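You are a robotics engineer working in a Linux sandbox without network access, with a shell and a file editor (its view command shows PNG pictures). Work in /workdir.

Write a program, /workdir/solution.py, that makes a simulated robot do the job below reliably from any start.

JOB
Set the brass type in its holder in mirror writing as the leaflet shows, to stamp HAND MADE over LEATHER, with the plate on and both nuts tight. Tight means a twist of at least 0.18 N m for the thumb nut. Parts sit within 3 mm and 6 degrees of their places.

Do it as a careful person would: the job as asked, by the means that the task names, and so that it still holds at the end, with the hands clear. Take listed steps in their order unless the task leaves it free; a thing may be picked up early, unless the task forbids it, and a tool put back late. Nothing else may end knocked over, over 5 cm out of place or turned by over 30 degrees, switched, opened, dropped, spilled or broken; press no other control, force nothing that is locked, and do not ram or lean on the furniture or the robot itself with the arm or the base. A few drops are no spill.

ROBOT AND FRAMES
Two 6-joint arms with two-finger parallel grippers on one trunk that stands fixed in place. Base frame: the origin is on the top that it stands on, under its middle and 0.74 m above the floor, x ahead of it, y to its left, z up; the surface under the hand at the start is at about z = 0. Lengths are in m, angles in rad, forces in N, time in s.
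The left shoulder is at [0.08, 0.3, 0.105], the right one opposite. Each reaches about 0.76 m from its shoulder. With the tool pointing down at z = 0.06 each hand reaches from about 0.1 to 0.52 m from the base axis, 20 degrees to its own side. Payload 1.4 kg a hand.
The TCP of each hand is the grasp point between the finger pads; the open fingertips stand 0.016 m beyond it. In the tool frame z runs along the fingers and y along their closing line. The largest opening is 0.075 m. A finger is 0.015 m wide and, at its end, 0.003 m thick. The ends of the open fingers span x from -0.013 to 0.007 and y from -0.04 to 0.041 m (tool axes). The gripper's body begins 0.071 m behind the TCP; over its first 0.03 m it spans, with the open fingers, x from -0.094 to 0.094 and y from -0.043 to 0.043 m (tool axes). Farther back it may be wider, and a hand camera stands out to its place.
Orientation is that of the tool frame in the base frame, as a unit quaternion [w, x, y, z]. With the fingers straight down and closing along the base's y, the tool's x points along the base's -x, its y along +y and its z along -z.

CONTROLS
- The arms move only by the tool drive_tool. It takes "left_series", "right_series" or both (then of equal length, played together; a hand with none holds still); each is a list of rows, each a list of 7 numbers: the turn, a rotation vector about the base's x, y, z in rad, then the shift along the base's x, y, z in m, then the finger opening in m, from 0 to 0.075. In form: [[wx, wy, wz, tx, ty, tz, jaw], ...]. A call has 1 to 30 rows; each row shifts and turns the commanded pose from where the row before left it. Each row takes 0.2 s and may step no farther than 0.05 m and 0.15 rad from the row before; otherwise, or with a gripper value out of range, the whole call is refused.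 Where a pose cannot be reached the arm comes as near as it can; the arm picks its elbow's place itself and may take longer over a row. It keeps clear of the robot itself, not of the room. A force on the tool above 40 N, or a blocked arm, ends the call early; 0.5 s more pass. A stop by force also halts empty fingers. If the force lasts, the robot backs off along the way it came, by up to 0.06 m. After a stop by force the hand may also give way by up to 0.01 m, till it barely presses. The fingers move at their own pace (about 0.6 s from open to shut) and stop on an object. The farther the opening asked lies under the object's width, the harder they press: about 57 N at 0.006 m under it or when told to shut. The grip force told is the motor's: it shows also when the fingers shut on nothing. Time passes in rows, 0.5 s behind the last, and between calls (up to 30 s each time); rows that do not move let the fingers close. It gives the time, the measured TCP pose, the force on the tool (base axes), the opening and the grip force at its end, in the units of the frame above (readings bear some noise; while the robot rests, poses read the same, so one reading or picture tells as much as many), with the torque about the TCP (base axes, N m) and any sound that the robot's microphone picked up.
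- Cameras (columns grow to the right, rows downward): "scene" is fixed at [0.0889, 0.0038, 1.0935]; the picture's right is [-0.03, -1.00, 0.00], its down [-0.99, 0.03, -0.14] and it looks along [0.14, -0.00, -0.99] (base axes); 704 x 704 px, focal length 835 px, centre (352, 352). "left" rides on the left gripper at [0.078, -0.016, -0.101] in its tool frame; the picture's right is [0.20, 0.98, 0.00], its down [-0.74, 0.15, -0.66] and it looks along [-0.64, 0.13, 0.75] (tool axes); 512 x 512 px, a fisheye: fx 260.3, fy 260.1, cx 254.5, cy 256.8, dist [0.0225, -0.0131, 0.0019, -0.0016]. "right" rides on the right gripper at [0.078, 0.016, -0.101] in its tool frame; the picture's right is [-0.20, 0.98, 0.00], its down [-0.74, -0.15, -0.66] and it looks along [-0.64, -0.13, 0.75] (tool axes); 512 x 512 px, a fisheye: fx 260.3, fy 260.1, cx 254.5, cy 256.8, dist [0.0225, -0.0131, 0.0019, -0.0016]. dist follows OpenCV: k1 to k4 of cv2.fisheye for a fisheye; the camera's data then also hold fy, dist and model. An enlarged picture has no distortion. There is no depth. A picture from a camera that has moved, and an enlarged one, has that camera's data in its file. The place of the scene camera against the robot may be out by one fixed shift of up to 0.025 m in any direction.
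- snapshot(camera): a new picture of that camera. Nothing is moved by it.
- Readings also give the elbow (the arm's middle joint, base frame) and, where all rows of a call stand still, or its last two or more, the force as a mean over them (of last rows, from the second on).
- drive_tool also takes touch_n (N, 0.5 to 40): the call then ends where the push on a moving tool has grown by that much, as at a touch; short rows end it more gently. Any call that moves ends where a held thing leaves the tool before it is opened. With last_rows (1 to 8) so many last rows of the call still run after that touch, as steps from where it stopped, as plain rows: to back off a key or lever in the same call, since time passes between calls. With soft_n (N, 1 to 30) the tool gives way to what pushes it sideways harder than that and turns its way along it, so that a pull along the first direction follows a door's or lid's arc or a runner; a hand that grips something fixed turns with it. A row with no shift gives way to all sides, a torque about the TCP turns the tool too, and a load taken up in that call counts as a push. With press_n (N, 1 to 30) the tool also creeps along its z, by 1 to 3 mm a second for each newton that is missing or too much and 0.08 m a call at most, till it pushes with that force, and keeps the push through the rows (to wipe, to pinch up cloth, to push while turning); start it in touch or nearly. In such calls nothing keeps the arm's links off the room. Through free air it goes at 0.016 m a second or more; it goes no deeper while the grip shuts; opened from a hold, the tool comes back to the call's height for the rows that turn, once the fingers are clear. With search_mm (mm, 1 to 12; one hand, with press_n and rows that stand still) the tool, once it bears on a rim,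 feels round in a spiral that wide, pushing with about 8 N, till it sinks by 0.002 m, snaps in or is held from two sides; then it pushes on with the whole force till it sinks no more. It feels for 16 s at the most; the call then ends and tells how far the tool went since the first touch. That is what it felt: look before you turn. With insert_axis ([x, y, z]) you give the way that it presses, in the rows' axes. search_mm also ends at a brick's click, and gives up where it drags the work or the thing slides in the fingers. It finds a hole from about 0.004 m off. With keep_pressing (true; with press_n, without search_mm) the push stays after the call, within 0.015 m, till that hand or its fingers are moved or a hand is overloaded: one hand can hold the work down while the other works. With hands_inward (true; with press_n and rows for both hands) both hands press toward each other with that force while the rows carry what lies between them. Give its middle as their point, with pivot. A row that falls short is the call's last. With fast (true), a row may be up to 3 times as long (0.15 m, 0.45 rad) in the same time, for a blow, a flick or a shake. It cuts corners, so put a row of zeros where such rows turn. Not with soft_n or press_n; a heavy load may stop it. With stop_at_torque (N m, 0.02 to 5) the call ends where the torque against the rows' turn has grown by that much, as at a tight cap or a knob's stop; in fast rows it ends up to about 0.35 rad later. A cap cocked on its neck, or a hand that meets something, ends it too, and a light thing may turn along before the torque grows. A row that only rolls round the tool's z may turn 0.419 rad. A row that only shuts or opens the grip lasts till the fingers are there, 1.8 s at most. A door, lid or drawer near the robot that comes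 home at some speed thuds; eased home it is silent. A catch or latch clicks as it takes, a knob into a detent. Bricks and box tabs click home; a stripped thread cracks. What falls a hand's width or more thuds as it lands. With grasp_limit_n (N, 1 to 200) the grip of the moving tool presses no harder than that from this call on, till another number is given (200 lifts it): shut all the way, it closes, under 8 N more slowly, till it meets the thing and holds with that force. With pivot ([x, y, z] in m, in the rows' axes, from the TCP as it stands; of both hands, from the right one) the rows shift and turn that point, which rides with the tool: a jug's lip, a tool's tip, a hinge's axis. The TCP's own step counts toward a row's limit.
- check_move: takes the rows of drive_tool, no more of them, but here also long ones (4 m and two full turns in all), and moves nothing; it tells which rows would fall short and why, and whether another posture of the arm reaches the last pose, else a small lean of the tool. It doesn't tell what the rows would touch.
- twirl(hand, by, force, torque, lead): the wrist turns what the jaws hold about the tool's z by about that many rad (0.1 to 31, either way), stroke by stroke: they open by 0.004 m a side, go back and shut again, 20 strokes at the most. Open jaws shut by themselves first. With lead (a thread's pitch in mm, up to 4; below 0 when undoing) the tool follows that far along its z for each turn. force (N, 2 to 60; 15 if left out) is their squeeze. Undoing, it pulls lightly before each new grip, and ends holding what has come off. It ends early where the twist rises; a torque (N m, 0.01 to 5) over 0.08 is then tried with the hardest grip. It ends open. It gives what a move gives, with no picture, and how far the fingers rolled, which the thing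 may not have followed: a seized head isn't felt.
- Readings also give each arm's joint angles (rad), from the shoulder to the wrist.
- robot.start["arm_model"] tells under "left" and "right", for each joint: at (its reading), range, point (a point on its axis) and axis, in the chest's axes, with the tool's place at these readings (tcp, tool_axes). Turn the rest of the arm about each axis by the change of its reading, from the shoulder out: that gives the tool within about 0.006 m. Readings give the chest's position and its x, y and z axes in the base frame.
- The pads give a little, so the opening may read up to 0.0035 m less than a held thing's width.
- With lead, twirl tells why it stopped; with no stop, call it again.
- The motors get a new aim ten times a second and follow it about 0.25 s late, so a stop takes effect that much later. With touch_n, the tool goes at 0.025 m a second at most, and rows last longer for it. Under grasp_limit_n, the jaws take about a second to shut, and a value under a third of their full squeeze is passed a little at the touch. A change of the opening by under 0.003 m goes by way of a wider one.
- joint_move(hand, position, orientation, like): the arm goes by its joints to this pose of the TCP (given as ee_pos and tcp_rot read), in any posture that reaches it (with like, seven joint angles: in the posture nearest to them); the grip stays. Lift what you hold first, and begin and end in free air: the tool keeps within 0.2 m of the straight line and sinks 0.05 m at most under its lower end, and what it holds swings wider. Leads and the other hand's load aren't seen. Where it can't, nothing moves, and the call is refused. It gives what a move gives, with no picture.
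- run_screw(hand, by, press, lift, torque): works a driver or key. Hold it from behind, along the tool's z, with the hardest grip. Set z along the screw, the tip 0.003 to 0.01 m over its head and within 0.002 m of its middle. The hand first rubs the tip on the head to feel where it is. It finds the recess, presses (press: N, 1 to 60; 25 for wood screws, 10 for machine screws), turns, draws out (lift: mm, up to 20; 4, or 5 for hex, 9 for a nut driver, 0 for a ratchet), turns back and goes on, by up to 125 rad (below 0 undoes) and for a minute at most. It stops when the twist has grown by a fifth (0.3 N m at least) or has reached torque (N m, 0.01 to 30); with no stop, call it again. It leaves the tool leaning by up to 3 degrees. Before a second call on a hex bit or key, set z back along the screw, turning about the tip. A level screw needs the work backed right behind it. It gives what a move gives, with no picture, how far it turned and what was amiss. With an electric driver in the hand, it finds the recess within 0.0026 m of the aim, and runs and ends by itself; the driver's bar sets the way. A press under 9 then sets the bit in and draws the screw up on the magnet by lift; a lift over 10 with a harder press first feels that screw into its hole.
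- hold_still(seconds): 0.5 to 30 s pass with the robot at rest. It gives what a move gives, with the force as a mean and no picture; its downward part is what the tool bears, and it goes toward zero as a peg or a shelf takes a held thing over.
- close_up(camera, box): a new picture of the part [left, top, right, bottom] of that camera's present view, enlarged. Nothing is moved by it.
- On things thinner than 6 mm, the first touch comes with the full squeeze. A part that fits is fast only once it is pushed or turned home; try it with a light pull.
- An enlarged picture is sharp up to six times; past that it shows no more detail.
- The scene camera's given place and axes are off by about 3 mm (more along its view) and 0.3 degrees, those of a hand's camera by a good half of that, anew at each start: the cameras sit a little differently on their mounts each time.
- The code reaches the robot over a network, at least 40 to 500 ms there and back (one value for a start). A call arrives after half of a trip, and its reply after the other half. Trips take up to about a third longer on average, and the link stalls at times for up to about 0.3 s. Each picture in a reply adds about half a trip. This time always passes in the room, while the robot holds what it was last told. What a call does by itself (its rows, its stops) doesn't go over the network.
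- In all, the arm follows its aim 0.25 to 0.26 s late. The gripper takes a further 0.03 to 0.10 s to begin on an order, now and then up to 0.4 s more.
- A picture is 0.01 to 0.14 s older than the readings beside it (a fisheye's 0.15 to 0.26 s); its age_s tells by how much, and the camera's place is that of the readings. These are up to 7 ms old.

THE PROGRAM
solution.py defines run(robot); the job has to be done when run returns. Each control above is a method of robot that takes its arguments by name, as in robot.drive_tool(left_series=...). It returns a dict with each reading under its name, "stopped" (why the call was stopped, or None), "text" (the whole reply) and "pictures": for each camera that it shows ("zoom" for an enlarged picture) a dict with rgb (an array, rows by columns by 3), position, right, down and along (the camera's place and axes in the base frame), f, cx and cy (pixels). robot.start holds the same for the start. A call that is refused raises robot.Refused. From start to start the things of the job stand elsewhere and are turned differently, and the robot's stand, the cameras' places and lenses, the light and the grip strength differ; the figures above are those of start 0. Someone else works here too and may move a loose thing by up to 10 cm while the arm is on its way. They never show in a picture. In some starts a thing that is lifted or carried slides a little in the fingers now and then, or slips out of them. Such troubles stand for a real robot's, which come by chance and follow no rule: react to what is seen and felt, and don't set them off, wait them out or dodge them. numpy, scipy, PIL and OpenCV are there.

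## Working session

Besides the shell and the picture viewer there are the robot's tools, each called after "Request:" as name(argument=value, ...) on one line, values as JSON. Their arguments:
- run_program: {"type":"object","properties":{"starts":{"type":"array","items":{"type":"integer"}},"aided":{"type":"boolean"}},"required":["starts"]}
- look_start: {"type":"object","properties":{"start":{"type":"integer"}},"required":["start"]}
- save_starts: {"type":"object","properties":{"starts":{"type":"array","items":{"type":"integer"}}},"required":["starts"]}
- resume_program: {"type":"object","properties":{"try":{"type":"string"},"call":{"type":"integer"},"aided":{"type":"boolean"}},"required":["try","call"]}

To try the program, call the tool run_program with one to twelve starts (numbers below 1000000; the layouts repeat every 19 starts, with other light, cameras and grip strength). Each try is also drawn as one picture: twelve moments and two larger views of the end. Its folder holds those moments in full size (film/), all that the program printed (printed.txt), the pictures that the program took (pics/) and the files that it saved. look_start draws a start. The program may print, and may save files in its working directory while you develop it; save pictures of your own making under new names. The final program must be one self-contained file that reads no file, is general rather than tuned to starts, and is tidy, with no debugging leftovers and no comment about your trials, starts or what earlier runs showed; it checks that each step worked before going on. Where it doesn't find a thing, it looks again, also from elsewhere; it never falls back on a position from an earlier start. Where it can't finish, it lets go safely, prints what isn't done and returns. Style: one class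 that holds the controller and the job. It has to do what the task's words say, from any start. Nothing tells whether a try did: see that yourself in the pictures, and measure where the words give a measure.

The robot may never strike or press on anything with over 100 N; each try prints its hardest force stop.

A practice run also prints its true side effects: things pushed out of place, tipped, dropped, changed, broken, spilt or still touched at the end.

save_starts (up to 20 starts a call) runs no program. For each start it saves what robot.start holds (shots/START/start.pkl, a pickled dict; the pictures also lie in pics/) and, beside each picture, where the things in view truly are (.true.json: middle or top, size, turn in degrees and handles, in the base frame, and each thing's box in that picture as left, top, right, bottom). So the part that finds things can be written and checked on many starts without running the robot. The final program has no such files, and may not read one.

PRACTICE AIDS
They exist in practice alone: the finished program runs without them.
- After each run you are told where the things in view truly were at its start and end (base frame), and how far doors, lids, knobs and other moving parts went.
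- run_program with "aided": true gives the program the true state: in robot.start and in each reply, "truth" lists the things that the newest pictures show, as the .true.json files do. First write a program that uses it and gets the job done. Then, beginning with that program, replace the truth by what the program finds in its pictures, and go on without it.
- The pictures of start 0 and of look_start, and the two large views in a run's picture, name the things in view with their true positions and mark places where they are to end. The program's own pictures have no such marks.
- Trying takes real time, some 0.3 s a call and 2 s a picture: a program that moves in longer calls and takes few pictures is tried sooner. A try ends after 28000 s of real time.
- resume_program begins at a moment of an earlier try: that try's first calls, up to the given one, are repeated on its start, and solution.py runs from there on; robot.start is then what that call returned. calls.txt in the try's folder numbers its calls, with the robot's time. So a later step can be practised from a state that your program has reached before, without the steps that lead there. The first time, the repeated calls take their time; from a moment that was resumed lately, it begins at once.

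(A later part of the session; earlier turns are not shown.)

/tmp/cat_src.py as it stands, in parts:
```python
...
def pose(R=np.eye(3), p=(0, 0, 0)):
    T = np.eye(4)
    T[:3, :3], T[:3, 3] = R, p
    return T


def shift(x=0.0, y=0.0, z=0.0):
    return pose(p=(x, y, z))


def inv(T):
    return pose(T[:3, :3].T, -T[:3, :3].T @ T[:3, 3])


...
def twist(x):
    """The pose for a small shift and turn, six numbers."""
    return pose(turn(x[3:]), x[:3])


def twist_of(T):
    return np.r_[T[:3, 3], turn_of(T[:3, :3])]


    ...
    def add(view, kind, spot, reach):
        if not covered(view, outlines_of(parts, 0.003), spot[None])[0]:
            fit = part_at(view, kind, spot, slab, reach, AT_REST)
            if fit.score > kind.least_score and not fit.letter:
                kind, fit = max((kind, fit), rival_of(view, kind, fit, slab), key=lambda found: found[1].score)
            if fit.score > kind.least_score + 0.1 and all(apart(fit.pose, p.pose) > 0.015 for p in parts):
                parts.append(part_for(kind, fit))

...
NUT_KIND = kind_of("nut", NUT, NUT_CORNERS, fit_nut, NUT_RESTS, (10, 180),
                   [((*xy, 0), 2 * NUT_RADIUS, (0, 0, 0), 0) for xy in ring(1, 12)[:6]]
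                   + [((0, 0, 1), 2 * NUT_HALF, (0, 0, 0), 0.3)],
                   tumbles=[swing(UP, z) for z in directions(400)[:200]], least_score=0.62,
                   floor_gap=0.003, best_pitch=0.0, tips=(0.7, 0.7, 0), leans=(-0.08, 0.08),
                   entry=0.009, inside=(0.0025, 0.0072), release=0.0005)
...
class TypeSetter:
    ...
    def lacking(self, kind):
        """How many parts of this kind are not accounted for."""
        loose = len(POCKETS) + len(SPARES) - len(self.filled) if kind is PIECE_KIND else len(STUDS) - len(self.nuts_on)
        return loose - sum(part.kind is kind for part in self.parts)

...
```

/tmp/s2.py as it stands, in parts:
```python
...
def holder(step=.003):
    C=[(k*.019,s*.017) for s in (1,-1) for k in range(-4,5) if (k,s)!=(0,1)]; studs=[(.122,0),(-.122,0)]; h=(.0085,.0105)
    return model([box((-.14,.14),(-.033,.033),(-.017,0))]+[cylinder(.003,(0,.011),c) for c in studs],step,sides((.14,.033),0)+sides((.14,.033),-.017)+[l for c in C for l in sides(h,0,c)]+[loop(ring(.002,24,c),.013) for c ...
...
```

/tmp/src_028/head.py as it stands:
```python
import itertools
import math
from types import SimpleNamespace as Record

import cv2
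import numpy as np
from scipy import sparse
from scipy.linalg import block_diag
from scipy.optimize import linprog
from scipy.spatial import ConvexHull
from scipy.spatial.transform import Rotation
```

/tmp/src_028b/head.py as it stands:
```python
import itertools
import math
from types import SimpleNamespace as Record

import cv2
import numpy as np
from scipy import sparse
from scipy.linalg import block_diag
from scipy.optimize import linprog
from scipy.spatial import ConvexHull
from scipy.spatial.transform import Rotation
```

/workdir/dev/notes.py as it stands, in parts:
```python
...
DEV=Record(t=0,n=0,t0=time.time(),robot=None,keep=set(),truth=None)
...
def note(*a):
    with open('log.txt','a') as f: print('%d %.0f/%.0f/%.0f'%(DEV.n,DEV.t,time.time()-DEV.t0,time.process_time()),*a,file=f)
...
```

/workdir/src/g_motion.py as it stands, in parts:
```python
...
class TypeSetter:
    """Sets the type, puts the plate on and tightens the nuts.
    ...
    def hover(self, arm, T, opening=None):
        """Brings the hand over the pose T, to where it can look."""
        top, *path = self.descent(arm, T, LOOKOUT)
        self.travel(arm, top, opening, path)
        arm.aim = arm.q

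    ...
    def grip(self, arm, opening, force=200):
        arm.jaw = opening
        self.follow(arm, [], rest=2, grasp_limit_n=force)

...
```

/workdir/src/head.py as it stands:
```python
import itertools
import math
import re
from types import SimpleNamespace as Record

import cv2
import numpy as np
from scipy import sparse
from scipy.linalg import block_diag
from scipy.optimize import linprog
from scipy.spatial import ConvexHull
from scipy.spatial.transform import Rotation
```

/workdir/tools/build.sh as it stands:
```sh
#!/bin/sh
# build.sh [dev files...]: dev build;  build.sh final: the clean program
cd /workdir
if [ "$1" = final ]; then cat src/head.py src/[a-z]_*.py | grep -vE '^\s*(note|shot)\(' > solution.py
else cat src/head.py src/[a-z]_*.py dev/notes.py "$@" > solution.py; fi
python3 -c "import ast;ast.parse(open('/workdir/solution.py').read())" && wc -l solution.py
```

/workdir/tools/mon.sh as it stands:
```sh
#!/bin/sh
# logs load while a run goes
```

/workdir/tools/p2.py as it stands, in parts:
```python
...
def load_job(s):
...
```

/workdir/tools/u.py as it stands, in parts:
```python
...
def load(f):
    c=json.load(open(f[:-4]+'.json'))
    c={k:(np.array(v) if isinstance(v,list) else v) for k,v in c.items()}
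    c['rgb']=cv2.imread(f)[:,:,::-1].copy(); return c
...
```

```bash
cd /workdir; cat src/h_look.py
```

```text
    # ------------------------------------------------------------ looking

    def picture(self, name, lens, points=None, rim=0):
        """A camera's whole view, or the part of it round the points, short of its rim, enlarged."""
        if points is None:
            return view_of(self.robot.snapshot(camera=name)["pictures"][name])
        uv = pixels(lens, points).clip(rim, lens.size - rim)
        half = max(np.ptp(uv, axis=0).max() / 2, lens.size[0] / 12 + 1)
        middle = ((uv.max(0) + uv.min(0)) / 2).clip(rim + half, lens.size - rim - half)
        corners = [int(b) for b in (*(middle - half), *(middle + half))]
        return view_of(self.robot.close_up(camera=name, box=corners)["pictures"]["zoom"])

    def look(self, arm, points=None):
        """A picture from the hand, with the fingers as all that blocks it."""
        view = self.picture(arm.name, changed(arm.lens, pose=true_camera(arm, arm.q)), points, rim=70)
        arm.q = joint_angles(arm.side, view.read @ inv(arm.mount))
        view.pose, view.tool = true_camera(arm, arm.q), true_tool(arm, arm.q)
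        view.blockers = finger_solids(view.tool, arm.held.width if arm.held else arm.width)
        return view

    def among(self, view, middle, half, without=None):
        """The view with whatever stands between the camera and the place round middle as blockers."""
        probes = middle + box_corners(*[np.linspace(-half, half, 5)] * 3)
        solids = placed(np.eye(4), self.solids(without), -0.0005)
        near = [s for s in solids if hidden(placed(np.eye(4), [s], half / 4), probes, view.pose[:3, 3]).any()]
        decoys = outlines_of([part for part in self.parts if part is not without], 0.002) + placed(self.leaflet, LEAFLET.solids)
        decoys += placed(self.holder, self.mounted(plate=False), 0.002) + placed(np.eye(4), view.blockers, 0.002)
        faces = [s for pocket in self.filled for s in placed(self.holder @ PIECE_SEATS[pocket], [LETTER_FIELD])]
        return changed(view, blockers=view.blockers + placed(np.eye(4), near, -0.001), decoys=decoys, faces=faces,
                       ground=[FLOOR] + solids + placed(self.slab, BARS))

    def dressed_holder(self):
        """The holder's edges, with those of what has been put on it."""
        lines = [apply(PIECE_SEATS[pocket], loop(o, PIECE_FACE)) for pocket in self.filled for o in OUTLINES[POCKETS[pocket]]]
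        lines += [apply(PLATE_SEAT, loop(o, z)) for o in PLATE_OUTLINES for z in (0, -PLATE_THICKNESS) if self.plate_on]
        solids = [s for pocket in self.filled for s in placed(PIECE_SEATS[pocket], PIECES[None].solids, 0.0012)]
        solids += placed(PLATE_SEAT, PLATE.solids) * self.plate_on
        solids += [s for stud in self.nuts_on for s in placed(NUT_SEATS[stud], [NUT_KIND.box], 0.002)]
        return with_edges(HOLDER, lines, 0.003, solids)

    def orient_holder(self, sightings):
        """Turns the empty holder's pose round if the gap shows in the other row."""
        votes = sum(way * refine([view], MIDDLE_POCKET, T @ half, spread(1e-4, 0.01), 0).share
                    for view, T in sightings for way, half in ((1, np.eye(4)), (-1, HALF_TURN)))
        note("holder votes %.2f of %d" % (votes, len(sightings)))
        if votes < 0 and not self.filled:
            self.holder = self.holder @ HALF_TURN

    def scene_views(self):
        """The scene camera's whole view and enlarged tiles of the table; the first time, finds the fixed things."""
        whole = self.picture("scene", None)
        whole.pose = self.scene_shift @ whole.read
        first = self.leaflet is None
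        if first:
            fit = find_slab(whole)
            if fit.share < 0.5:
                raise Trouble("the slab is not found")
            self.slab = fit.pose
        tiles, half = [], np.array([0.15, 0.12])
        for middle in box_corners((-0.19, 0.09), np.linspace(-0.44, 0.44, 5), (0,))[:, :2] + self.slab[:2, 3]:
            corners = box_corners(*zip(middle - half - 0.015, middle + half + 0.015), (0, 0.03))
            if in_view(whole, pixels(whole, box_corners(*np.linspace(middle - half, middle + half, 5).T, (0,)))).any():
                tiles.append(changed(self.picture("scene", whole, corners), low=middle - half, high=middle + half))
        if first:
            slab = refine(tiles, SLAB, self.slab, spread(0.01, (0.2, 0.2, 2)), 0.002).pose
            self.scene_shift = shift(z=SLAB_TOP - slab[2, 3]) @ self.scene_shift
            self.slab = levelled(pose(slab[:3, :3], (*slab[:2, 3], SLAB_TOP)))
        for view in [whole, *tiles]:
            view.pose = self.scene_shift @ view.read
        if first:
            fit = find_leaflet(whole, self.slab)
            if fit.share < 0.5:
                raise Trouble("the leaflet is not found")
            self.leaflet = fit.pose
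        for view in [whole, *tiles]:
            view.blockers = placed(self.leaflet, LEAFLET.solids, 0.002) + placed(self.slab, SLAB.solids, -0.002) \
                + self.stands()[:-1] + [s for arm in self.arms for s in arm_solids(arm)]
        return whole, tiles

    def find_holder(self, whole, tiles):
        """Looks for the holder in a whole view and its enlarged tiles; tells whether its place is known."""
        shape, fits = self.dressed_holder(), []
        if self.holder is not None and still_there(tiles, shape, self.holder):
            return True
        for fit in find_long_part(whole, tiles, shape, self.slab, 360 if self.filled else 180):
            T = bedded(whole, self.slab, fit.pose)
            fits.append(changed(refine(fit.views, shape, T, spread((0.01, 0.01, 0.003), (0.7, 0.7, 2)), 0.0015),
                                views=fit.views))
        fit = best_of(fits)
        note("holder", [round(f.share, 2) for f in fits])
        if fit.share < (0.7 if self.holder_sure else 0.52):
            return self.holder_sure
        before, self.holder = self.holder, bedded(whole, self.slab, fit.pose)
        if before is not None and apart(before, self.holder) < 0.01 and before[:3, 0] @ self.holder[:3, 0] < -0.99:
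            self.holder = self.holder @ HALF_TURN
        elif before is None or apart(before, self.holder) >= 0.01:
            self.orient_holder([(view, fit.pose) for view in fit.views])
        return True

    def overviews(self):
        """Each half of the slab as a hand's camera shows it from high up."""
        for arm in self.arms:
            for q in self.viewpoints(arm, apply(self.slab, (-0.12 * arm.side, 0, 0.08)), 0.06)[:1]:
                self.park(but=arm)
                self.travel(arm, q, WIDE_OPEN)
                yield self.look(arm)

    def survey(self):
        """Looks the whole table over: with the scene camera, and with the hands' for what that does not show."""
        self.park()
        whole, tiles = self.scene_views()
        if not self.plate_on and not (self.plate and still_there(tiles, PLATE, self.plate.pose)):
            self.plate = find_plate(whole, tiles, self.slab, self.doubted, 0.8 if self.plate else 0.62) or self.plate
        loose_plate = [self.plate] if self.plate and not self.plate_on else []
        on_top = outlines_of([plate for plate in loose_plate if plate.askew], 0.001)
        masked = [changed(view, blockers=view.blockers + on_top) for view in [whole, *tiles]]
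        if not self.find_holder(masked[0], masked[1:]) and not any(self.find_holder(view, [view]) for view in self.overviews()):
            raise Trouble("the holder is not found")
        self.holder_sure = True
        for view in tiles:
            view.blockers += placed(self.holder, HOLDER.solids[:1] + self.mounted(), 0.001) + outlines_of(loose_plate, 0.001)
        self.take_stock(tiles)
        for arm in self.arms:
            if not arm.calibrated:
                self.calibrate(arm)
        for view in self.overviews() if self.plate is None else ():
            if plate := find_plate(view, [view], self.slab, self.doubted, 0.62):
                self.plate = plate
                break
        self.proofread()
        self.sweep(tiles)

    def take_stock(self, views):
        """Lists the loose parts anew: those that these views show, and the known ones that they cannot rule out."""
        found = [part for part in small_parts(views, self.slab) if not near_any(part.pose, self.doubted)]
        before, self.parts = self.parts, []
        self.admit(part for part in before
                   if part.askew or part.seen_close and any(apart(part.pose, other.pose) < 0.012 for other in found))
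        self.admit(found)
        self.admit(part for part in before if self.lacking(part.kind) > 0
                   and (part.seen_close or not any(shows(view, part.pose[None, :3, 3])[0] for view in views)))
        stock = [*SPARES, *(letter for pocket, letter in POCKETS.items() if pocket not in self.filled)]
        letters = [part.letter for part in self.parts]
        for part in self.parts:
            if not part.seen_close and letters.count(part.letter) > stock.count(part.letter):
                part.letter = None
        note("survey", [k.name for k in self.missing()], [(p.letter or p.kind.name, p.pose[:3, 3].round(3).tolist()) for p in self.parts])

    def admit(self, parts):
        """Adds to the loose parts those that are new, and for which there is room where they seem to lie."""
        for part in parts:
            if all(apart(part.pose, other.pose) > 0.014 for other in self.parts) \
                    and (part.askew or distance(self.solids() + placed(self.slab, BARS), part.pose[:3, 3]) > 0.002):
                self.parts.append(part)

    def lacking(self, kind):
        """How many parts of this kind are not accounted for."""
        loose = len(POCKETS) + len(SPARES) - len(self.filled) if kind is PIECE_KIND else len(STUDS) - len(self.nuts_on)
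        return loose - sum(part.kind is kind for part in self.parts)

    def missing(self):
        return [kind for kind in (PIECE_KIND, NUT_KIND) if self.lacking(kind) > 0]

    def forget(self, part):
        self.parts = [other for other in self.parts if other is not part]

    def lose(self, part, near):
        """Strikes a part off the known ones, to be looked for near that place first."""
        if part is self.plate:
            self.plate, self.type_checked = None, False
        else:
            self.forget(part)
            self.lost.append(near)

    def viewpoints(self, arm, point, margin):
        """Joint readings at which the hand's camera looks down on the point, the steepest first."""
        room, found = self.obstacles(arm), []
        angles = np.arange(8) * np.pi / 4 + min(1.0, 5 * self.unrest) * self.random.random()
        for lean, heading, roll in itertools.product((0.15, 0.45, 0.75), angles, angles):
            R = rz(heading) @ ry(lean) @ DOWN @ rz(roll)
            q = readings_for(arm, pose(R, point + R @ (0.035, 0, -0.14)))
            if leeway(q) > 0.15 and elbow_room(arm, q) > 0.02 and self.clearance(arm, q, WIDE_OPEN, room) > margin:
                eye = true_camera(arm, q)[:3, 3]
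                if (steep := unit(eye - point)[2]) > 0.6 and not hidden(self.solids(), point[None] + 0.02 * UP, eye)[0]:
                    found.append((steep, q))
        return [q for _, q in sorted(found, key=lambda f: -f[0])]

    def calibrate(self, arm):
        """Finds how far the arm truly is from its readings, from views of the holder and the plate."""
        tilt = 0.1 if self.holder[2, 2] > 0.9999 else 0.5
        marks = [Record(shape=self.dressed_holder(), pose=self.holder, cov=spread((0.001, 0.001, 0.0005), (tilt, tilt, 0.2)))]
        if self.plate and not self.plate.askew:
            marks.append(Record(shape=PLATE, pose=self.plate.pose, cov=spread((0.0015, 0.0015, 0.0007), 0.25)))
        places = [apply(mark.pose, (x, 0, 0)) for mark in marks for x in (0, -0.08, 0.08)]
        options = [q for place in places for q in self.viewpoints(arm, place, 0.045)]
        views, sightings, agree = [], [], []

        def sighted(view, *doubt):
            found = []
            for k, mark in enumerate(marks):
                view.pose = true_camera(arm, view.q)
                fit = find_near(view, mark.shape, mark.pose, *doubt)
                note("cal", arm.name, k, "share %.2f" % fit.share, getattr(fit, "count", 0), (twist_of(inv(mark.pose) @ fit.pose) * MMDEG).round(1) if fit.share else "")
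                if fit.share > 0.65 and fit.count > 150:
                    found.append((view.q, k, changed(fit, pose=inv(view.pose) @ fit.pose, view=view)))
            return found

        self.park(but=arm)
        while options and len(views) < 12 and len({id(q) for (q, _, _), good in zip(sightings, agree) if good}) < 6:
            self.travel(arm, max(options, key=lambda q: min(np.linalg.norm((q - view.q) * (2, 2, 2, 1, 1, 0.7))
                                                            for view in views)) if views else options[0], WIDE_OPEN)
            views.append(changed(self.look(arm), q=arm.q))
            views[-1].blockers += placed(self.leaflet, LEAFLET.solids) + self.stands()[:-1]
            shot("cal", views[-1], [])
            sightings += sighted(views[-1], *((0.018, 3.5, 200) if sum(agree) < 6 else (0.008, 2, 80)))
            agree = solve_arm(arm, marks, sightings)
        sightings = [sighting for view in views for sighting in sighted(view, 0.003, 0.7, 10)]
        agree = solve_arm(arm, marks, sightings)
        note("calibrated", np.array(agree, int), (arm.error * 1000).round(0))
        if len({id(q) for (q, _, _), good in zip(sightings, agree) if good}) < 4:
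            arm.error, arm.from_world = np.zeros_like(arm.error), np.eye(4)
            raise Trouble(f"the {arm.name} arm is not calibrated")
        self.orient_holder([(fit.view, fit.view.pose @ fit.pose) for _, k, fit in sightings if k == 0])
        arm.calibrated = True

    def chances(self, views, cells, covered_cells):
        """How likely a missing part is at each cell: most where one was lost, and where these views show nothing."""
        free = (distance(self.stands() + placed(self.leaflet, LEAFLET.solids), cells) > 0.005) & (cells[:, 0] > 0.0)
        unseen = np.where(np.any([shows(view, cells) for view in views], axis=0) | covered_cells, 0.01, 1.0)
        usual = np.exp(-np.maximum(beyond(self.slab, SLAB_HALF, cells) - 0.05, 0) / 0.03)
        likely = usual * unseen if self.likely is None else np.maximum(self.likely, 0.01 * usual * np.sqrt(unseen))
        while self.lost:
            away = np.linalg.norm((cells - self.lost.pop())[:, :2], axis=1)
            likely += 5 * np.exp(-away / 0.04) + unseen * np.exp(-away / 0.12)
        return likely * free

    def sweep(self, views):
        """Looks with the hands' cameras, at the likeliest places first, till nothing is missing."""
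        cells = apply(self.slab, box_corners(np.arange(-0.5, 0.51, 0.025), np.arange(-0.3, 0.23, 0.025), (0,)))
        cells[:, 2] = floor_under(self.slab, cells) + 0.008
        under = distance(self.solids(), cells) < 0.003
< truncated lines 243-255 >
...    self.refit_holder(view, cells[k])
                self.add_parts(view, small_parts([self.among(view, cells[k], 0.1)], self.slab))
                for kind in self.missing():
                    self.add_strays(view, kind)
                self.likely[shows(self.among(view, cells[k], 0.1), cells)] *= 0.03

    def go_and_face(self, point, slant):
        """Brings a hand's camera over the point, by slant (0 to 1) less steeply than it can be; gives the arm, or None."""
        for arm in sorted(self.arms, key=lambda arm: 0.12 * arm.parked - arm.side * point[1]):
            if options := self.viewpoints(arm, point, 0.025):
                self.park(but=arm)
                self.travel(arm, options[int(slant * len(options))], WIDE_OPEN)
                return arm
        return None

    def look_round(self, middle, half, slant=0.0):
        """A hand's view of the square of the table round the middle, or None."""
        if arm := self.go_and_face(middle, slant + min(self.unrest, 0.6) * self.random.random()):
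            view = self.look(arm, middle + at_height(ring(1.06 * half), 0.01))
            return changed(view, middle=middle, low=middle[:2] - half, high=middle[:2] + half)
        return None

    def add_parts(self, view, parts):
        """Admits the parts that a hand's view shows; tells whether any was new."""
        known = len(self.parts)
        self.admit(changed(part, seen_close=True) for part in parts)
        note("sweep", view.middle.round(3), [(p.letter or p.kind.name, p.askew, p.pose[:3, 3].round(3).tolist()) for p in self.parts[known:]])
        shot("sweep", view, [(p.kind.shape, p.pose) for p in self.parts[known:]])
        return len(self.parts) > known

    def add_strays(self, view, kind):
        """Adds the parts of this kind that a hand's view shows askew, or on top of something."""
        for _ in range(3):
            strays = [part for part in stray_parts(self.among(view, view.middle, 0.1), kind)
                      if self.lacking(kind) > 0 or not near_any(part.pose, self.doubted)]
            if not self.add_parts(view, strays) or self.lacking(kind) <= 0:
                break

    def refit_holder(self, view, place):
        """Measures the holder anew, if it is near the place and shows well."""
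        if beyond(self.holder, HOLDER_HALF, place) < 0.05:
            fit = find_near(view, self.dressed_holder(), self.holder, 0.003, 0.7, 20)
            self.holder = fit.pose if fit.share > 0.6 and fit.count > 100 else self.holder

    def refit_small(self, arm, part):
        """A close view of a piece or a nut, and the part's fit in it: at rest, unless it shows better askew."""
        middle = part.pose[:3, 3]
        view = self.look(arm, middle + box_corners(*[(-1, 1)] * 3) * (0.034 if part.askew else 0.024))
        if part.askew:
            self.refit_holder(view, middle)
        view = self.among(view, middle, 0.03, part)
        fit = part_at(view, part.kind, middle, self.slab, 0.016, FROM_HAND)
        if part.askew or fit.score < 0.68:
            eye = part.seen_from if part.askew else view.pose[:3, 3]
            tipped = part_askew(view, part.kind, eye, middle, 0.008 if part.askew else 0.012)
            room = fit.score > 0 and distance(view.ground, fit.pose[:3, 3]) > 0.002
            note("tipped %.2f %.0f" % (tipped.score, tipped.worth), "rest %.2f %.0f" % (fit.score, room and worth_of(view, part.kind, fit)))
            part.askew, part.seen_from = not room or tipped.worth > 1.15 * max(0.0, worth_of(view, part.kind, fit)), eye
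            fit = tipped if part.askew else fit
        return view, fit

    def relocate(self, arm, part):
        """Finds a loose part anew from close by."""
        kind, before, middle = part.kind, part.pose, part.pose[:3, 3]
        if kind is PLATE_KIND:
            fit = find_near(view := self.look(arm), PLATE, before, 0.006, *((4, 160) if part.askew else (1.5, 40)))
            fit.score, fit.letter = fit.share, None
            part.askew = not (fit.share and on_bars(fit.pose, self.slab))
        else:
            view, fit = self.refit_small(arm, part)
        note("relocate", part.letter, getattr(fit, "letter", 0), "score %.2f" % fit.score, (twist_of(inv(before) @ fit.pose) * MMDEG).round(1) if fit.score > 0 else "", "ASKEW" * bool(part.askew))
        shot("rel", view, [(PIECES[fit.letter] if kind is PIECE_KIND else kind.shape, fit.pose)] if fit.score > 0 else [])
        if fit.score < kind.least_score:
            self.lose(part, middle)
            self.doubted.append(middle)
            raise Trouble(f"a {kind.name} is not where it was")
        part.pose, part.seen_close = fit.pose, True
        if part.letter and not fit.letter and angle(before[:3, 2], fit.pose[:3, 2]) < 0.5:
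            part.pose = fit.pose @ (HALF_TURN if before[:3, 1] @ fit.pose[:3, 1] < 0 else np.eye(4))
        else:
            part.letter = fit.letter
        if kind is not PLATE_KIND and not part.askew:
            lowest = apply(part.pose, kind.corners)[:, 2].min()
            above = lowest - min((0.0, SLAB_TOP), key=lambda floor: abs(lowest - floor))
            part.pose = pose(part.pose[:3, :3], along_ray(view, part.pose[:3, 3], part.pose[2, 3] - above))
            note("above %.1f" % (above * 1000), "moved", ((part.pose - before)[:3, 3] * 1000).round(1))

    def look_closer(self, parts):
        """Measures one of the parts from close by, for want of a way to take any of them."""
        for part in parts:
            if not part.seen_close and (arm := self.go_and_face(part.pose[:3, 3], 0.1 + 0.5 * self.random.random())):
                return self.relocate(arm, part)
        for part in parts:
            self.lose(part, part.pose[:3, 3])
            self.doubted += [] if part.seen_close or part.letter else [part.pose[:3, 3]]
        raise Trouble("no part that is needed is found within reach")

    def fit_held(self, arm, view):
        """Measures how the part sits in the fingers, unless it still shows where it was measured."""
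        held, kind = arm.held, arm.held.part.kind
        shape, upright, pad = shape_of(held.part), pose(DOWN), shift(*DOWN @ PAD)
        near, T = in_frame(view, upright @ inv(view.tool)), upright @ held.pose
        if held.share:
            fit = refine([near], shape, T, spread(0.00008, 0.2), 0)
            note("same %.2f of %.2f" % (fit.share, held.share), (twist_of(inv(T) @ fit.pose) * MMDEG).round(2))
            if fit.share > held.share - 0.13:
                return
        cell, doubt = max(0.0004, pixel_size(near, T[:3, 3])), sighted_spread(near, T, 0.003, 0.0002, 0.3)
        fit = best_of(refine([near], shape, B, doubt, 0.0008, T) for _, B in [(0, T), *search(near, shape, [T], 0.004, cell, 1)])
        note("held near %.2f" % fit.share)
        if fit.share < 0.82:
            poses = [shift(z=dz) @ pad @ pose(ry(a)) @ inv(pad) @ T for dz in (0, -0.003, 0.003, -0.007)
                     for a in np.radians(np.arange(-45, 46, 3 if kind is PLATE_KIND else 5))]
            slid = [refine([near], shape, B, upright_spread(B, (0.003, 0.002, 0.003), (1, 4, 1)), 0.0012)
                    for _, B in search(near, shape, poses, 0.012, cell, 8)]
            fit = max([fit, *slid], key=lambda other: (other.share - 0.06 * (other is not fit)) * other.count ** 0.25)
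        note("held share %.2f n %d" % (fit.share, fit.count), (twist_of(inv(held.pose) @ inv(upright) @ fit.pose) * MMDEG).round(2), "y %.2f" % (1000 * fit.pose[1, 3]))
        if fit.share < 0.5:
            shot("heldbad", view, [(shape, view.tool @ held.pose)])
            raise Trouble(f"the {kind.name} is not seen in the fingers")
        held.pose, held.share = inv(upright) @ fit.pose, fit.share

    def inspect(self, arm):
        """Measures the held part in a picture of its own, and gives that."""
        part, T = arm.held.part, true_tool(arm, arm.q) @ arm.held.pose
        view = self.look(arm, None if part.kind is PLATE_KIND else T[:3, 3] + box_corners(*[(-0.02, 0.02)] * 3))
        self.fit_held(arm, view)
        shot("held", view, [(shape_of(part), view.tool @ arm.held.pose)])
        return view

    @staticmethod
    def read_held(arm, view):
        """Reads the held piece's letter, if its face shows."""
        part, T = arm.held.part, view.tool @ arm.held.pose
        if part.kind is PIECE_KIND and T[:3, 2] @ unit(view.pose[:3, 3] - T[:3, 3]) > 0.35:
            likeness, letter, turned = (guesses := read_letter(view, T))[0]
            note("held letter", part.letter, letter, "%.2f" % likeness)
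            if legible(guesses) and abs(turned[:3, 0] @ T[:3, 0]) > 0.9:
                kept = letter in SAME_HALF_TURNED
                part.letter, arm.held.pose = letter, arm.held.pose if kept else inv(view.tool) @ turned

    def fit_holder(self, view):
        fit = find_near(view, self.dressed_holder(), self.holder, 0.003, 0.7, 8)
        note("holder share %.2f" % fit.share, getattr(fit, "count", 0), (twist_of(inv(self.holder) @ fit.pose) * MMDEG).round(2) if fit.share else "")
        self.holder_sure = fit.share >= 0.5
        if not self.holder_sure:
            shot("holderbad", view, [(self.dressed_holder(), self.holder)])
            raise Trouble("the holder is not where it was")
        self.holder = fit.pose

    def sight(self, arm, seat):
        """Measures the held part and the holder in one picture; gives the part's pose over its seat."""
        held, part = arm.held, arm.held.part
        middle = (true_tool(arm, arm.q) @ held.pose)[:3, 3]
        points = np.r_[middle + box_corners(*[(-0.016, 0.016)] * 3),
                       apply(self.holder, seat[:3, 3] * (1, 1, 0) + at_height(ring(0.08 if part.kind is NUT_KIND else 0.042), 0))]
        view = self.look(arm, None if part.kind is PLATE_KIND else points)
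        self.fit_held(arm, view if part.kind is PLATE_KIND else self.among(view, middle, 0.02, part))
        T = view.tool @ held.pose
        self.fit_holder(changed(view, blockers=view.blockers + placed(T, part.kind.shape.solids, 0.0007)))
        shot("sight", view, [(shape_of(part), T), (self.dressed_holder(), self.holder)])
        return inv(self.holder @ seat) @ view.tool @ held.fix @ held.pose

    def is_home(self, view, pocket):
        """Whether the right piece is home in the pocket, as far as the view tells against what is believed."""
        T, letter, believed = self.holder @ PIECE_SEATS[pocket], POCKETS[pocket], pocket in self.filled
        on_top = outlines_of([part for part in self.parts if apart(part.pose, T) > 0.006], 0)
        face = apply(T, box_corners(*[np.linspace(-0.006, 0.006, 4)] * 2, (PIECE_FACE,)))
        if hidden(on_top, face, view.pose[:3, 3]).mean() > 0.2:
            return believed
        others = [s for other in self.filled - {pocket} for s in placed(PIECE_SEATS[other], PIECES[None].solids)]
        among = changed(view, blockers=view.blockers + on_top + placed(self.holder, others + HOLDER.solids))
        fit = refine([among], PIECES[letter], T, spread((0.002, 0.002, 0.0001), 1), 0.001)
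        off, guesses = twist_of(inv(T) @ fit.pose), read_letter(view, fit.pose)
        likeness = max(value for value, same, B in guesses if same == letter and B[:3, 0] @ T[:3, 0] > 0.9)
        in_place = fit.share > 0.55 and abs(off[:3]).max() < 0.0028 and np.linalg.norm(off[3:]) < 0.08
        note(*(["seated", letter, believed, "share %.2f" % fit.share, (off * MMDEG).round(2), "%.2f" % likeness, guesses[0][1], "%.2f" % guesses[0][0]] if believed or fit.share > 0.4 else ["empty", letter]))
        if believed:
            return in_place and not (legible(guesses) and guesses[0][0] > likeness + 0.06)
        return in_place and fit.share > 0.7 and legible(guesses) and guesses[0][0] < likeness + 0.02

    def check_pockets(self, view, pockets):
        """Notes which of these pockets have their piece home in them; tells whether all that had still have."""
        before = set(self.filled)
        for pocket in pockets:
            seat = self.holder @ PIECE_SEATS[pocket]
            if self.is_home(view, pocket):
                self.filled.add(pocket)
                self.parts = [part for part in self.parts if apart(part.pose, seat) > 0.008]
            elif pocket in self.filled:
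                shot("seatedbad", view, [(PIECES[POCKETS[pocket]], seat)])
                self.filled.remove(pocket)
                self.lost.append(seat[:3, 3])
        shot("seated", view, [(self.dressed_holder(), self.holder)])
        return self.filled >= before

    def proofread(self):
        """Looks the holder over, a third at a time, if its type may have been upset and the plate is out of the way."""
        if self.type_checked or self.plate is None or self.plate.askew:
            return
        for x in (-0.057, 0, 0.057):
            if view := self.look_round(apply(self.holder, (x, 0, 0.005)), 0.055, slant=0.2):
                self.fit_holder(view)
                if len(self.filled) < len(POCKETS):
                    self.add_strays(view, PIECE_KIND)
                if not self.check_pockets(view, [pocket for pocket in POCKETS if abs(pocket[0] - x) < 0.02]):
                    self.add_strays(view, PIECE_KIND)
        self.type_checked = True

    def check_plate(self, arm):
        """Makes sure with the hand's camera that the plate lies flat on the holder."""
        view = self.look(arm)
        self.fit_holder(changed(view, blockers=view.blockers + placed(self.holder @ PLATE_SEAT, PLATE.solids, 0.001)))
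        view.blockers += placed(self.holder, self.mounted() + HOLDER.solids)
        fit = find_near(view, PLATE, self.holder @ PLATE_SEAT, 0.002, 0.7, 10)
        corners = apply(inv(self.holder @ PLATE_SEAT) @ fit.pose, PLATE_KIND.corners) if fit.share > 0.5 else np.inf
        note("plate share %.2f" % fit.share, fit.share and (twist_of(inv(self.holder @ PLATE_SEAT) @ fit.pose) * MMDEG).round(2))
        shot("plate", view, [(PLATE, fit.pose)] if fit.share else [])
        if abs(corners - PLATE_KIND.corners).max() > 0.003:
            raise Trouble("the plate is not flat on the holder")
        self.plate_on = True

    def nut_height(self, arm, stud):
        """How high the nut on this stud stands over the plate."""
        view = self.look(arm, apply(self.holder, at_height(ring(0.06, centre=stud), 0.005)))
        self.fit_holder(view)
        seat = self.holder @ NUT_SEATS[stud]
        fit = best_of(refine([view], NUT, seat @ shift(z=z), spread((0.0007, 0.0007, 0.002), 1), 0.001)
                      for z in np.arange(0, 0.009, 0.0015))
        note("nut share %.2f" % fit.share, (twist_of(inv(seat) @ fit.pose) * MMDEG).round(2))
        shot("nut", view, [(NUT, fit.pose), (self.dressed_holder(), self.holder)])
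        if fit.share < 0.5:
            del self.nuts_on[stud]
            self.lost.append(seat[:3, 3])
            raise Trouble("a nut is not on its stud")
        return (inv(seat) @ fit.pose)[2, 3]
```

```bash
cd /workdir; cat dev/notes.py; cat dev/nuts.py; cat /tmp/a.txt; cat tools/lg.sh tools/mon.sh tools/state.py
```

```text
# ---- dev only
cv2.setNumThreads(1)
import time, os, pickle, traceback
MMDEG=np.array([1e3]*3+[180/np.pi]*3)
DEV=Record(t=0,n=0,t0=time.time(),robot=None,keep=set(),truth=None)
np.set_printoptions(suppress=True,linewidth=200)
def note(*a):
    with open('log.txt','a') as f: print('%d %.0f/%.0f/%.0f'%(DEV.n,DEV.t,time.time()-DEV.t0,time.process_time()),*a,file=f)
def tool_note(T): return 'pitch %.0f side %.0f head %.0f'%(np.degrees(math.atan2(-T[2,0],-T[2,2])),np.degrees(math.asin(T[2,1])),np.degrees(math.atan2(T[1,0],T[0,0])))
def shot(name,view,items):
    im=cv2.resize(np.ascontiguousarray(view.rgb[:,:,::-1]),None,fx=1.5,fy=1.5,interpolation=cv2.INTER_CUBIC)
    for (shape,T),col in zip(items,itertools.cycle([(0,0,255),(0,255,0)])):
        P=seen_edges(view,shape,T)[0]
        for p in (pixels(view,apply(T,P))+.5)*1.5-.5 if len(P) else (): cv2.circle(im,tuple(np.round(p*8).astype(int)),9,col,-1,cv2.LINE_AA,3)
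    cv2.imwrite('s%04d_%s.jpg'%(DEV.n,name),im,[1,85])
    if name in DEV.keep or name.endswith('bad'): pickle.dump(({k:v for k,v in vars(view).items() if k!='smooth'},[T for _,T in items]),open('v%04d_%s.pkl'%(DEV.n,name),'wb'))
class Spy:
    def __init__(s,r): s.r=r; s.start=r.start; s.Refused=r.Refused
    def __getattr__(s,k):
        def f(**kw):
            r=getattr(s.r,k)(**kw); DEV.n+=1; DEV.t=r.get('time_s',DEV.t); DEV.last=r
            with open('raw.pkl','ab') as fh: pickle.dump((DEV.n,k,kw,{a:b for a,b in r.items() if a not in('pictures','truth')}),fh)
            return r
        return f
def run(robot):
    if 'BLOB' in globals():
        job=TypeSetter.__new__(TypeSetter); job.robot=Spy(robot); job.arms=[Record(held=None),Record(held=None)]; job.random=np.random.default_rng(0); job.doubted=[]; job.shunned=[]; job.lost=[]; job.barred=[]; job.likely=None; job.holder_sure=job.type_checked=True; job.last_trouble=None; restore(job,BLOB)
    else: job=TypeSetter(Spy(robot))
    try: main(job)
    except Exception: note(traceback.format_exc()); print('CRASH',traceback.format_exc()[-600:])
def main(job):
    if 'BLOB' in globals(): job.swing_aside=lambda:None; job.survey=lambda:job.__dict__.pop('survey')
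    job.run()
def said(r): return ' | '.join(l for l in r['text'].split('\n') if not l.startswith(('left_','right_','time_s','chest')))[:500]
KINDS={k.name:k for k in (PIECE_KIND,NUT_KIND,PLATE_KIND)}
def pack(p): return p and {**{k:v for k,v in vars(p).items() if k!='view'},'kind':p.kind.name}
def unpack(d): return d and Record(**{'askew':False,'seen_close':False,**d,'kind':KINDS[d['kind']]})
def dump(job):
    d={k:v for k,v in vars(job).items() if k not in('robot','arms','parts','plate','random','swing_aside','survey')}
    d.update(parts=[pack(p) for p in job.parts],plate=pack(job.plate),arms=[{**vars(a),'held':None,'lens':changed(a.lens,rgb=None,smooth=None)} for a in job.arms],n=DEV.n)
    pickle.dump(d,open('state%04d.pkl'%DEV.n,'wb'))
def restore(job,blob):
    import base64
    d=pickle.loads(base64.b64decode(blob)); DEV.n=d.pop('n')
    for a,x in zip(job.arms,d.pop('arms')): vars(a).update(x)
    vars(job).update(d); job.parts=[unpack(p) for p in d['parts']]; job.plate=unpack(d['plate'])
    if job.plate and hasattr(job.plate,'on_bars'): job.plate.askew=not vars(job.plate).pop('on_bars')
_step=TypeSetter.step
def step(self): dump(self); _step(self)
TypeSetter.step=step
DEV.keep={'sight','held','rel','nut','plate','sweep'}
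TypeSetter.wanted=lambda s:[p for p in s.parts if p.kind is NUT_KIND] if s.plate_on else [s.plate]
TypeSetter.undone=lambda s:['nuts']*(sum(s.nuts_on.values())<2)
TypeSetter.proofread=lambda s:None
PATIENCE=8
0 27 24s worst 4 Ar Er Er Ar Tr Dr *r Al *l Rl Dl Mr Er>2 Er ?r>3 ?r>2 Nr ?r>3 ?l>2 Hl ?r>3 ?r>2 Hr unseen:L Pr or or
1 28 113s worst 88 Er Hr Tr *r Lr Ar Rl Dl *l Al ?l>2 Nl Ar>2 Al ?l>3 ?l>2 Dl ?l>3 ?l>2 Ml ?l>3 ?l>2 El unseen:EH Pl ol #ol>0 ol
2 27 27s worst 11 Dl Al *l Ml El Al Lr Hr Tr Er Rr Hr *l El>2 El ?l>3 ?r>2 Nr ?l>3 ?l>2 Al !?l>3 ?l>2 Dl Pl ol or
3 26 26s worst 11 Er Ar Hr *r Mr Dr Tr Al *l Dl Hr Nl ?r>2 Rr ?r>3 ?l>2 El ?r>3 ?l>2 El #Al>0 Al unseen:L Pl ol or
4 27 23s worst 4 Ar Er Hr Ar Nr Hr *l El Rl Ml Tr Lr El>2 Er Dr>2 Dr ?l>2 Dl ?l>3 ?l>2 Al ?l>3 ?r>2 *r Pr or ol
5 26 18s worst 4 Al Nl El *l Al *l Dl Rl Hr Lr Hr Dl Tl>2 Tl Er>2 Er Mr>2 Mr Er>2 Er ?r>3 ?r>2 Ar Pr or ol
#!/bin/sh
# lg.sh RUN a b : filtered log lines between calls a and b
awk -v a=$2 -v b=$3 '$1>=a && $1<=b' /workdir/runs/$1/log.txt | grep -vE "^[0-9]+ [0-9/]+ (${4:-same|travel|holder share|held near|above|width|cal |over|held letter|down off|held share|seated|eased|seat })" | sed -E 's#^([0-9]+) ([0-9]+)/[0-9]+/[0-9]+#\1 \2#' | cut -c1-${5:-150}
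#!/bin/sh
# logs load while a run goes
exec(open('/workdir/tools/lib.py').read())
import base64
f=sys.argv[1]; d=pickle.load(open(f,'rb'))
if 'lens' not in d['arms'][0]:
    st=pickle.load(open('/workdir/shots/%s/start.pkl'%f.split('start')[1].split('/')[0],'rb'))
    for a in d['arms']: a['lens']=changed(view_of(st['pictures'][a['name']]),rgb=None,smooth=None)
open('/workdir/dev/state.py','w').write("BLOB=%r\n"%base64.b64encode(pickle.dumps(d)).decode())
```

```bash
cd /workdir; cat > /tmp/q1.py <<'E'
import sys; sys.path.insert(0,'/workdir/tools')
exec(open('/workdir/tools/p2.py').read().split("if __name__")[0])
job,need=load_job(1)
for p in job.parts:
    if p.kind is NUT_KIND: print(p.pose.round(3))
print(job.holder.round(3)); print(job.slab.round(3))
print([(p.letter,p.pose[:3,3].round(3).tolist()) for p in job.parts])
E
python3 /tmp/q1.py; cat /tmp/a.txt | tail -2; grep -A30 -i "^1\b\|start 1\b" truth_all.txt shots/truth_all.txt 2>/dev/null | head -40
```

```text
[[ 1.     0.01  -0.003  0.058]
 [-0.01   1.     0.008 -0.135]
 [ 0.003 -0.008  1.     0.005]
 [ 0.     0.     0.     1.   ]]
[[ 1.    -0.021 -0.002  0.186]
 [ 0.021  1.    -0.004  0.336]
 [ 0.002  0.004  1.     0.005]
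 [ 0.     0.     0.     1.   ]]
[[ 0.003  1.    -0.     0.269]
 [-1.     0.003  0.     0.054]
 [ 0.     0.     1.     0.029]
 [ 0.     0.     0.     1.   ]]
[[ 0.001  1.    -0.     0.324]
 [-1.     0.001 -0.     0.055]
 [-0.     0.     1.     0.012]
 [ 0.     0.     0.     1.   ]]
[(None, [0.173, -0.052, 0.008]), (None, [0.058, -0.135, 0.005]), ('A', [0.235, -0.189, 0.025]), ('T', [0.226, -0.222, 0.025]), (None, [0.174, 0.007, 0.008]), (None, [0.166, 0.095, 0.009]), ('D', [0.276, 0.229, 0.025]), ('*', [0.213, 0.197, 0.024]), ('B', [0.299, -0.274, 0.024]), ('A', [0.37, -0.278, 0.024]), ('E', [0.478, -0.24, 0.013]), ('L', [0.461, -0.098, 0.012]), ('H', [0.37, -0.11, 0.024]), ('F', [0.299, -0.178, 0.024]), (None, [0.484, 0.367, 0.008]), ('R', [0.416, 0.236, 0.024]), ('A', [0.404, 0.308, 0.024]), ('K', [0.359, 0.24, 0.025]), ('*', [0.47, 0.184, 0.012]), (None, [0.186, 0.336, 0.005])]
4 27 23s worst 4 Ar Er Hr Ar Nr Hr *l El Rl Ml Tr Lr El>2 Er Dr>2 Dr ?l>2 Dl ?l>3 ?l>2 Al ?l>3 ?r>2 *r Pr or ol
5 26 18s worst 4 Al Nl El *l Al *l Dl Rl Hr Lr Hr Dl Tl>2 Tl Er>2 Er Mr>2 Mr Er>2 Er ?r>3 ?r>2 Ar Pr or ol
truth_all.txt:=== start 1
truth_all.txt-   type holder [0.255, 0.055, 0.027] [0.28, 0.066, 0.03] -90.0 0 [0.012, 0.042] {}
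truth_all.txt-   letter h type [0.356, -0.11, 0.025]  149.0 0 [0.012, 0.037] {}
truth_all.txt-   letter a type [0.355, -0.277, 0.025]  28.0 0 [0.012, 0.037] {}
truth_all.txt-   letter n type [0.47, 0.367, 0.008]  13.0 90 [0.0, 0.016] {}
truth_all.txt-   letter d type [0.262, 0.229, 0.025]  63.0 0 [0.012, 0.037] {}
truth_all.txt-   letter m type [0.313, 0.441, 0.013]  59.0 0 [0.0, 0.025] {}
truth_all.txt-   letter a type [0.39, 0.308, 0.025]  -96.0 0 [0.012, 0.037] {}
truth_all.txt-   letter d type [0.378, 0.439, 0.009]  38.0 97 [-0.002, 0.021] {}
truth_all.txt-   letter e type [0.152, 0.095, 0.009]  75.0 97 [-0.002, 0.021] {}
truth_all.txt-   diamond type [0.456, 0.184, 0.013] [0.016, 0.02, 0.025] -78.0 0 [0.0, 0.025] {}
truth_all.txt-   letter l type [0.447, -0.098, 0.013]  -153.0 0 [0.0, 0.025] {}
truth_all.txt-   letter e type [0.16, 0.007, 0.008]  -162.0 90 [0.0, 0.016] {}
truth_all.txt-   letter a type [0.221, -0.189, 0.025]  -168.0 0 [0.012, 0.037] {}
truth_all.txt-   letter t type [0.212, -0.222, 0.025]  -99.0 0 [0.012, 0.037] {}
truth_all.txt-   letter h type [0.159, -0.051, 0.008]  145.0 90 [0.0, 0.016] {}
truth_all.txt-   letter e type [0.463, -0.24, 0.013]  -153.0 0 [0.0, 0.025] {}
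truth_all.txt-=== start 2
truth_all.txt-   type holder [0.305, 0.005, 0.027] [0.28, 0.066, 0.03] -90.0 0 [0.012, 0.042] {}
truth_all.txt-   letter h type [0.262, -0.278, 0.025]  162.0 0 [0.012, 0.037] {}
truth_all.txt-   letter a type [0.242, -0.068, 0.025]  -29.0 0 [0.012, 0.037] {}
truth_all.txt-   letter n type [0.51, 0.067, 0.009]  114.0 97 [-0.002, 0.021] {}
truth_all.txt-   letter d type [0.446, 0.263, 0.025]  -12.0 0 [0.012, 0.037] {}
truth_all.txt-   letter m type [0.42, 0.374, 0.013]  -166.0 0 [0.0, 0.025] {}
truth_all.txt-   letter a type [0.223, 0.221, 0.009]  -158.0 97 [-0.002, 0.021] {}
truth_all.txt-   letter d type [0.523, 0.304, 0.008]  -165.0 90 [0.0, 0.016] {}
truth_all.txt-   letter e type [0.185, 0.15, 0.013]  -175.0 0 [0.0, 0.025] {}
truth_all.txt-   diamond type [0.214, 0.331, 0.013] [0.016, 0.02, 0.025] -107.0 0 [0.0, 0.025] {}
truth_all.txt-   letter l type [0.447, -0.196, 0.025]  131.0 0 [0.012, 0.037] {}
truth_all.txt-   letter e type [0.215, -0.195, 0.013]  -19.0 0 [0.0, 0.025] {}
truth_all.txt-   letter a type [0.204, -0.238, 0.013]  -177.0 0 [0.0, 0.025] {}
```

```bash
cd /workdir; ls shots/1/pics shots/1 2>/dev/null; cat /tmp/a.txt | tail -2; python3 - <<'E'
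import json,glob
for f in glob.glob('/workdir/shots/1/**/*scene*.true.json',recursive=True):
    d=json.load(open(f)); print(f, [ (t.get('name'),t.get('middle') or t.get('top')) for t in (d if isinstance(d,list) else d.get('things',[]))][-6:])
E
```

```text
shots/1:
pics
start.pkl

shots/1/pics:
000_left.json
000_left.png
000_left.true.json
000_right.json
000_right.png
000_right.true.json
000_scene.json
000_scene.png
000_scene.true.json
5 26 18s worst 4 Al Nl El *l Al *l Dl Rl Hr Lr Hr Dl Tl>2 Tl Er>2 Er Mr>2 Mr Er>2 Er ?r>3 ?r>2 Ar Pr or ol
6 25 26s worst 13 Nr Er Er Hr Er Ar *l Dl Ll Al Dl *l Tr Mr>2 Ml Rr>2 Rl ?r>3 ?r>2 Al !Hr>2 Hr Pr or ol
/workdir/shots/1/pics/000_scene.true.json [('letter l type', None), ('letter e type', None), ('letter a type', None), ('letter t type', None), ('letter h type', None), ('letter e type', None)]
```

View /workdir/shots/1/pics/000_scene.png

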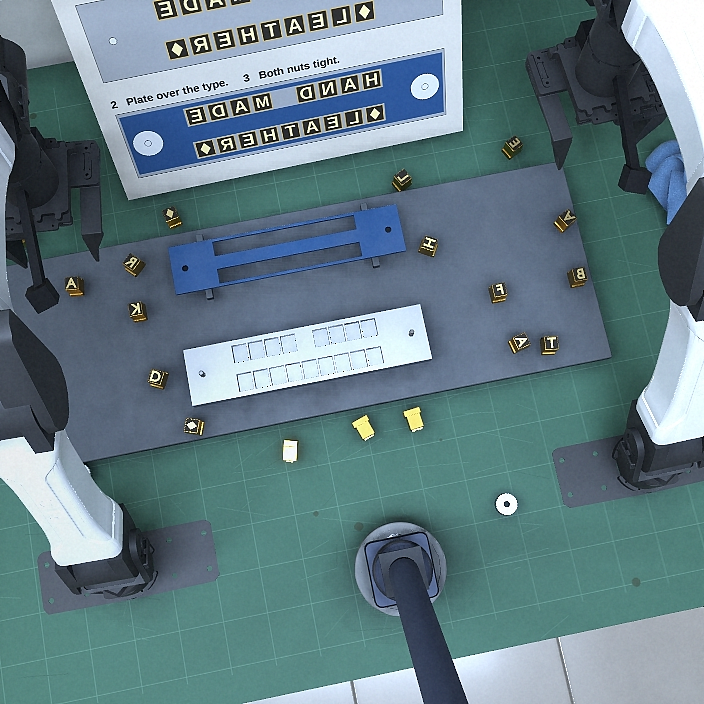

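```bash
cd /workdir; cat > dev/nuts.py <<'E'
DEV.keep={'sight','held','rel','nut','plate','sweep'}
TypeSetter.wanted=lambda s:[p for p in s.parts if p.kind is NUT_KIND] if s.plate_on else [s.plate]*bool(s.plate)
TypeSetter.undone=lambda s:['nuts']*(sum(s.nuts_on.values())<2)
TypeSetter.proofread=lambda s:None
TypeSetter.missing=lambda s:[NUT_KIND]*(s.lacking(NUT_KIND)>0)
PATIENCE=10
_att=TypeSetter.attempt
def attempt(s,*a):
    if time.time()-DEV.t0>1500: raise RuntimeError('wall clock')
    return _att(s,*a)
TypeSetter.attempt=attempt
E
cat > dev/drop2.py <<'E'
# practice of the recovery: lets the plate and one nut fall on the way to the holder
DROP2=Record(rng=np.random.default_rng(os.getpid()),done=set())
_low=TypeSetter.lower_on
def lower_on(s,arm,seat):
    kind=arm.held.part.kind
    if kind.name not in DROP2.done:
        DROP2.done.add(kind.name); rng=DROP2.rng; share=rng.choice([.4,.7,1,1,1])
        A,B=arm.held.taken_at,shift(*rng.normal(0,.005,2),rng.uniform(0,.01))@s.holder@seat@inv(arm.held.pose)
        T=A@twist(share*twist_of(inv(A)@B)); T[2,3]=max(T[2,3],B[2,3])
        s.hover(arm,T)
        note('DROP',kind.name,share)
        s.robot.drive_tool(**{arm.name+'_series':[[0]*6+[min(.075,arm.width+.012)]]*3})
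        s.grip(arm,0.0)
    _low(s,arm,seat)
TypeSetter.lower_on=lower_on
E
sh tools/build.sh dev/nuts.py dev/drop2.py
```

```text
2600 solution.py
```

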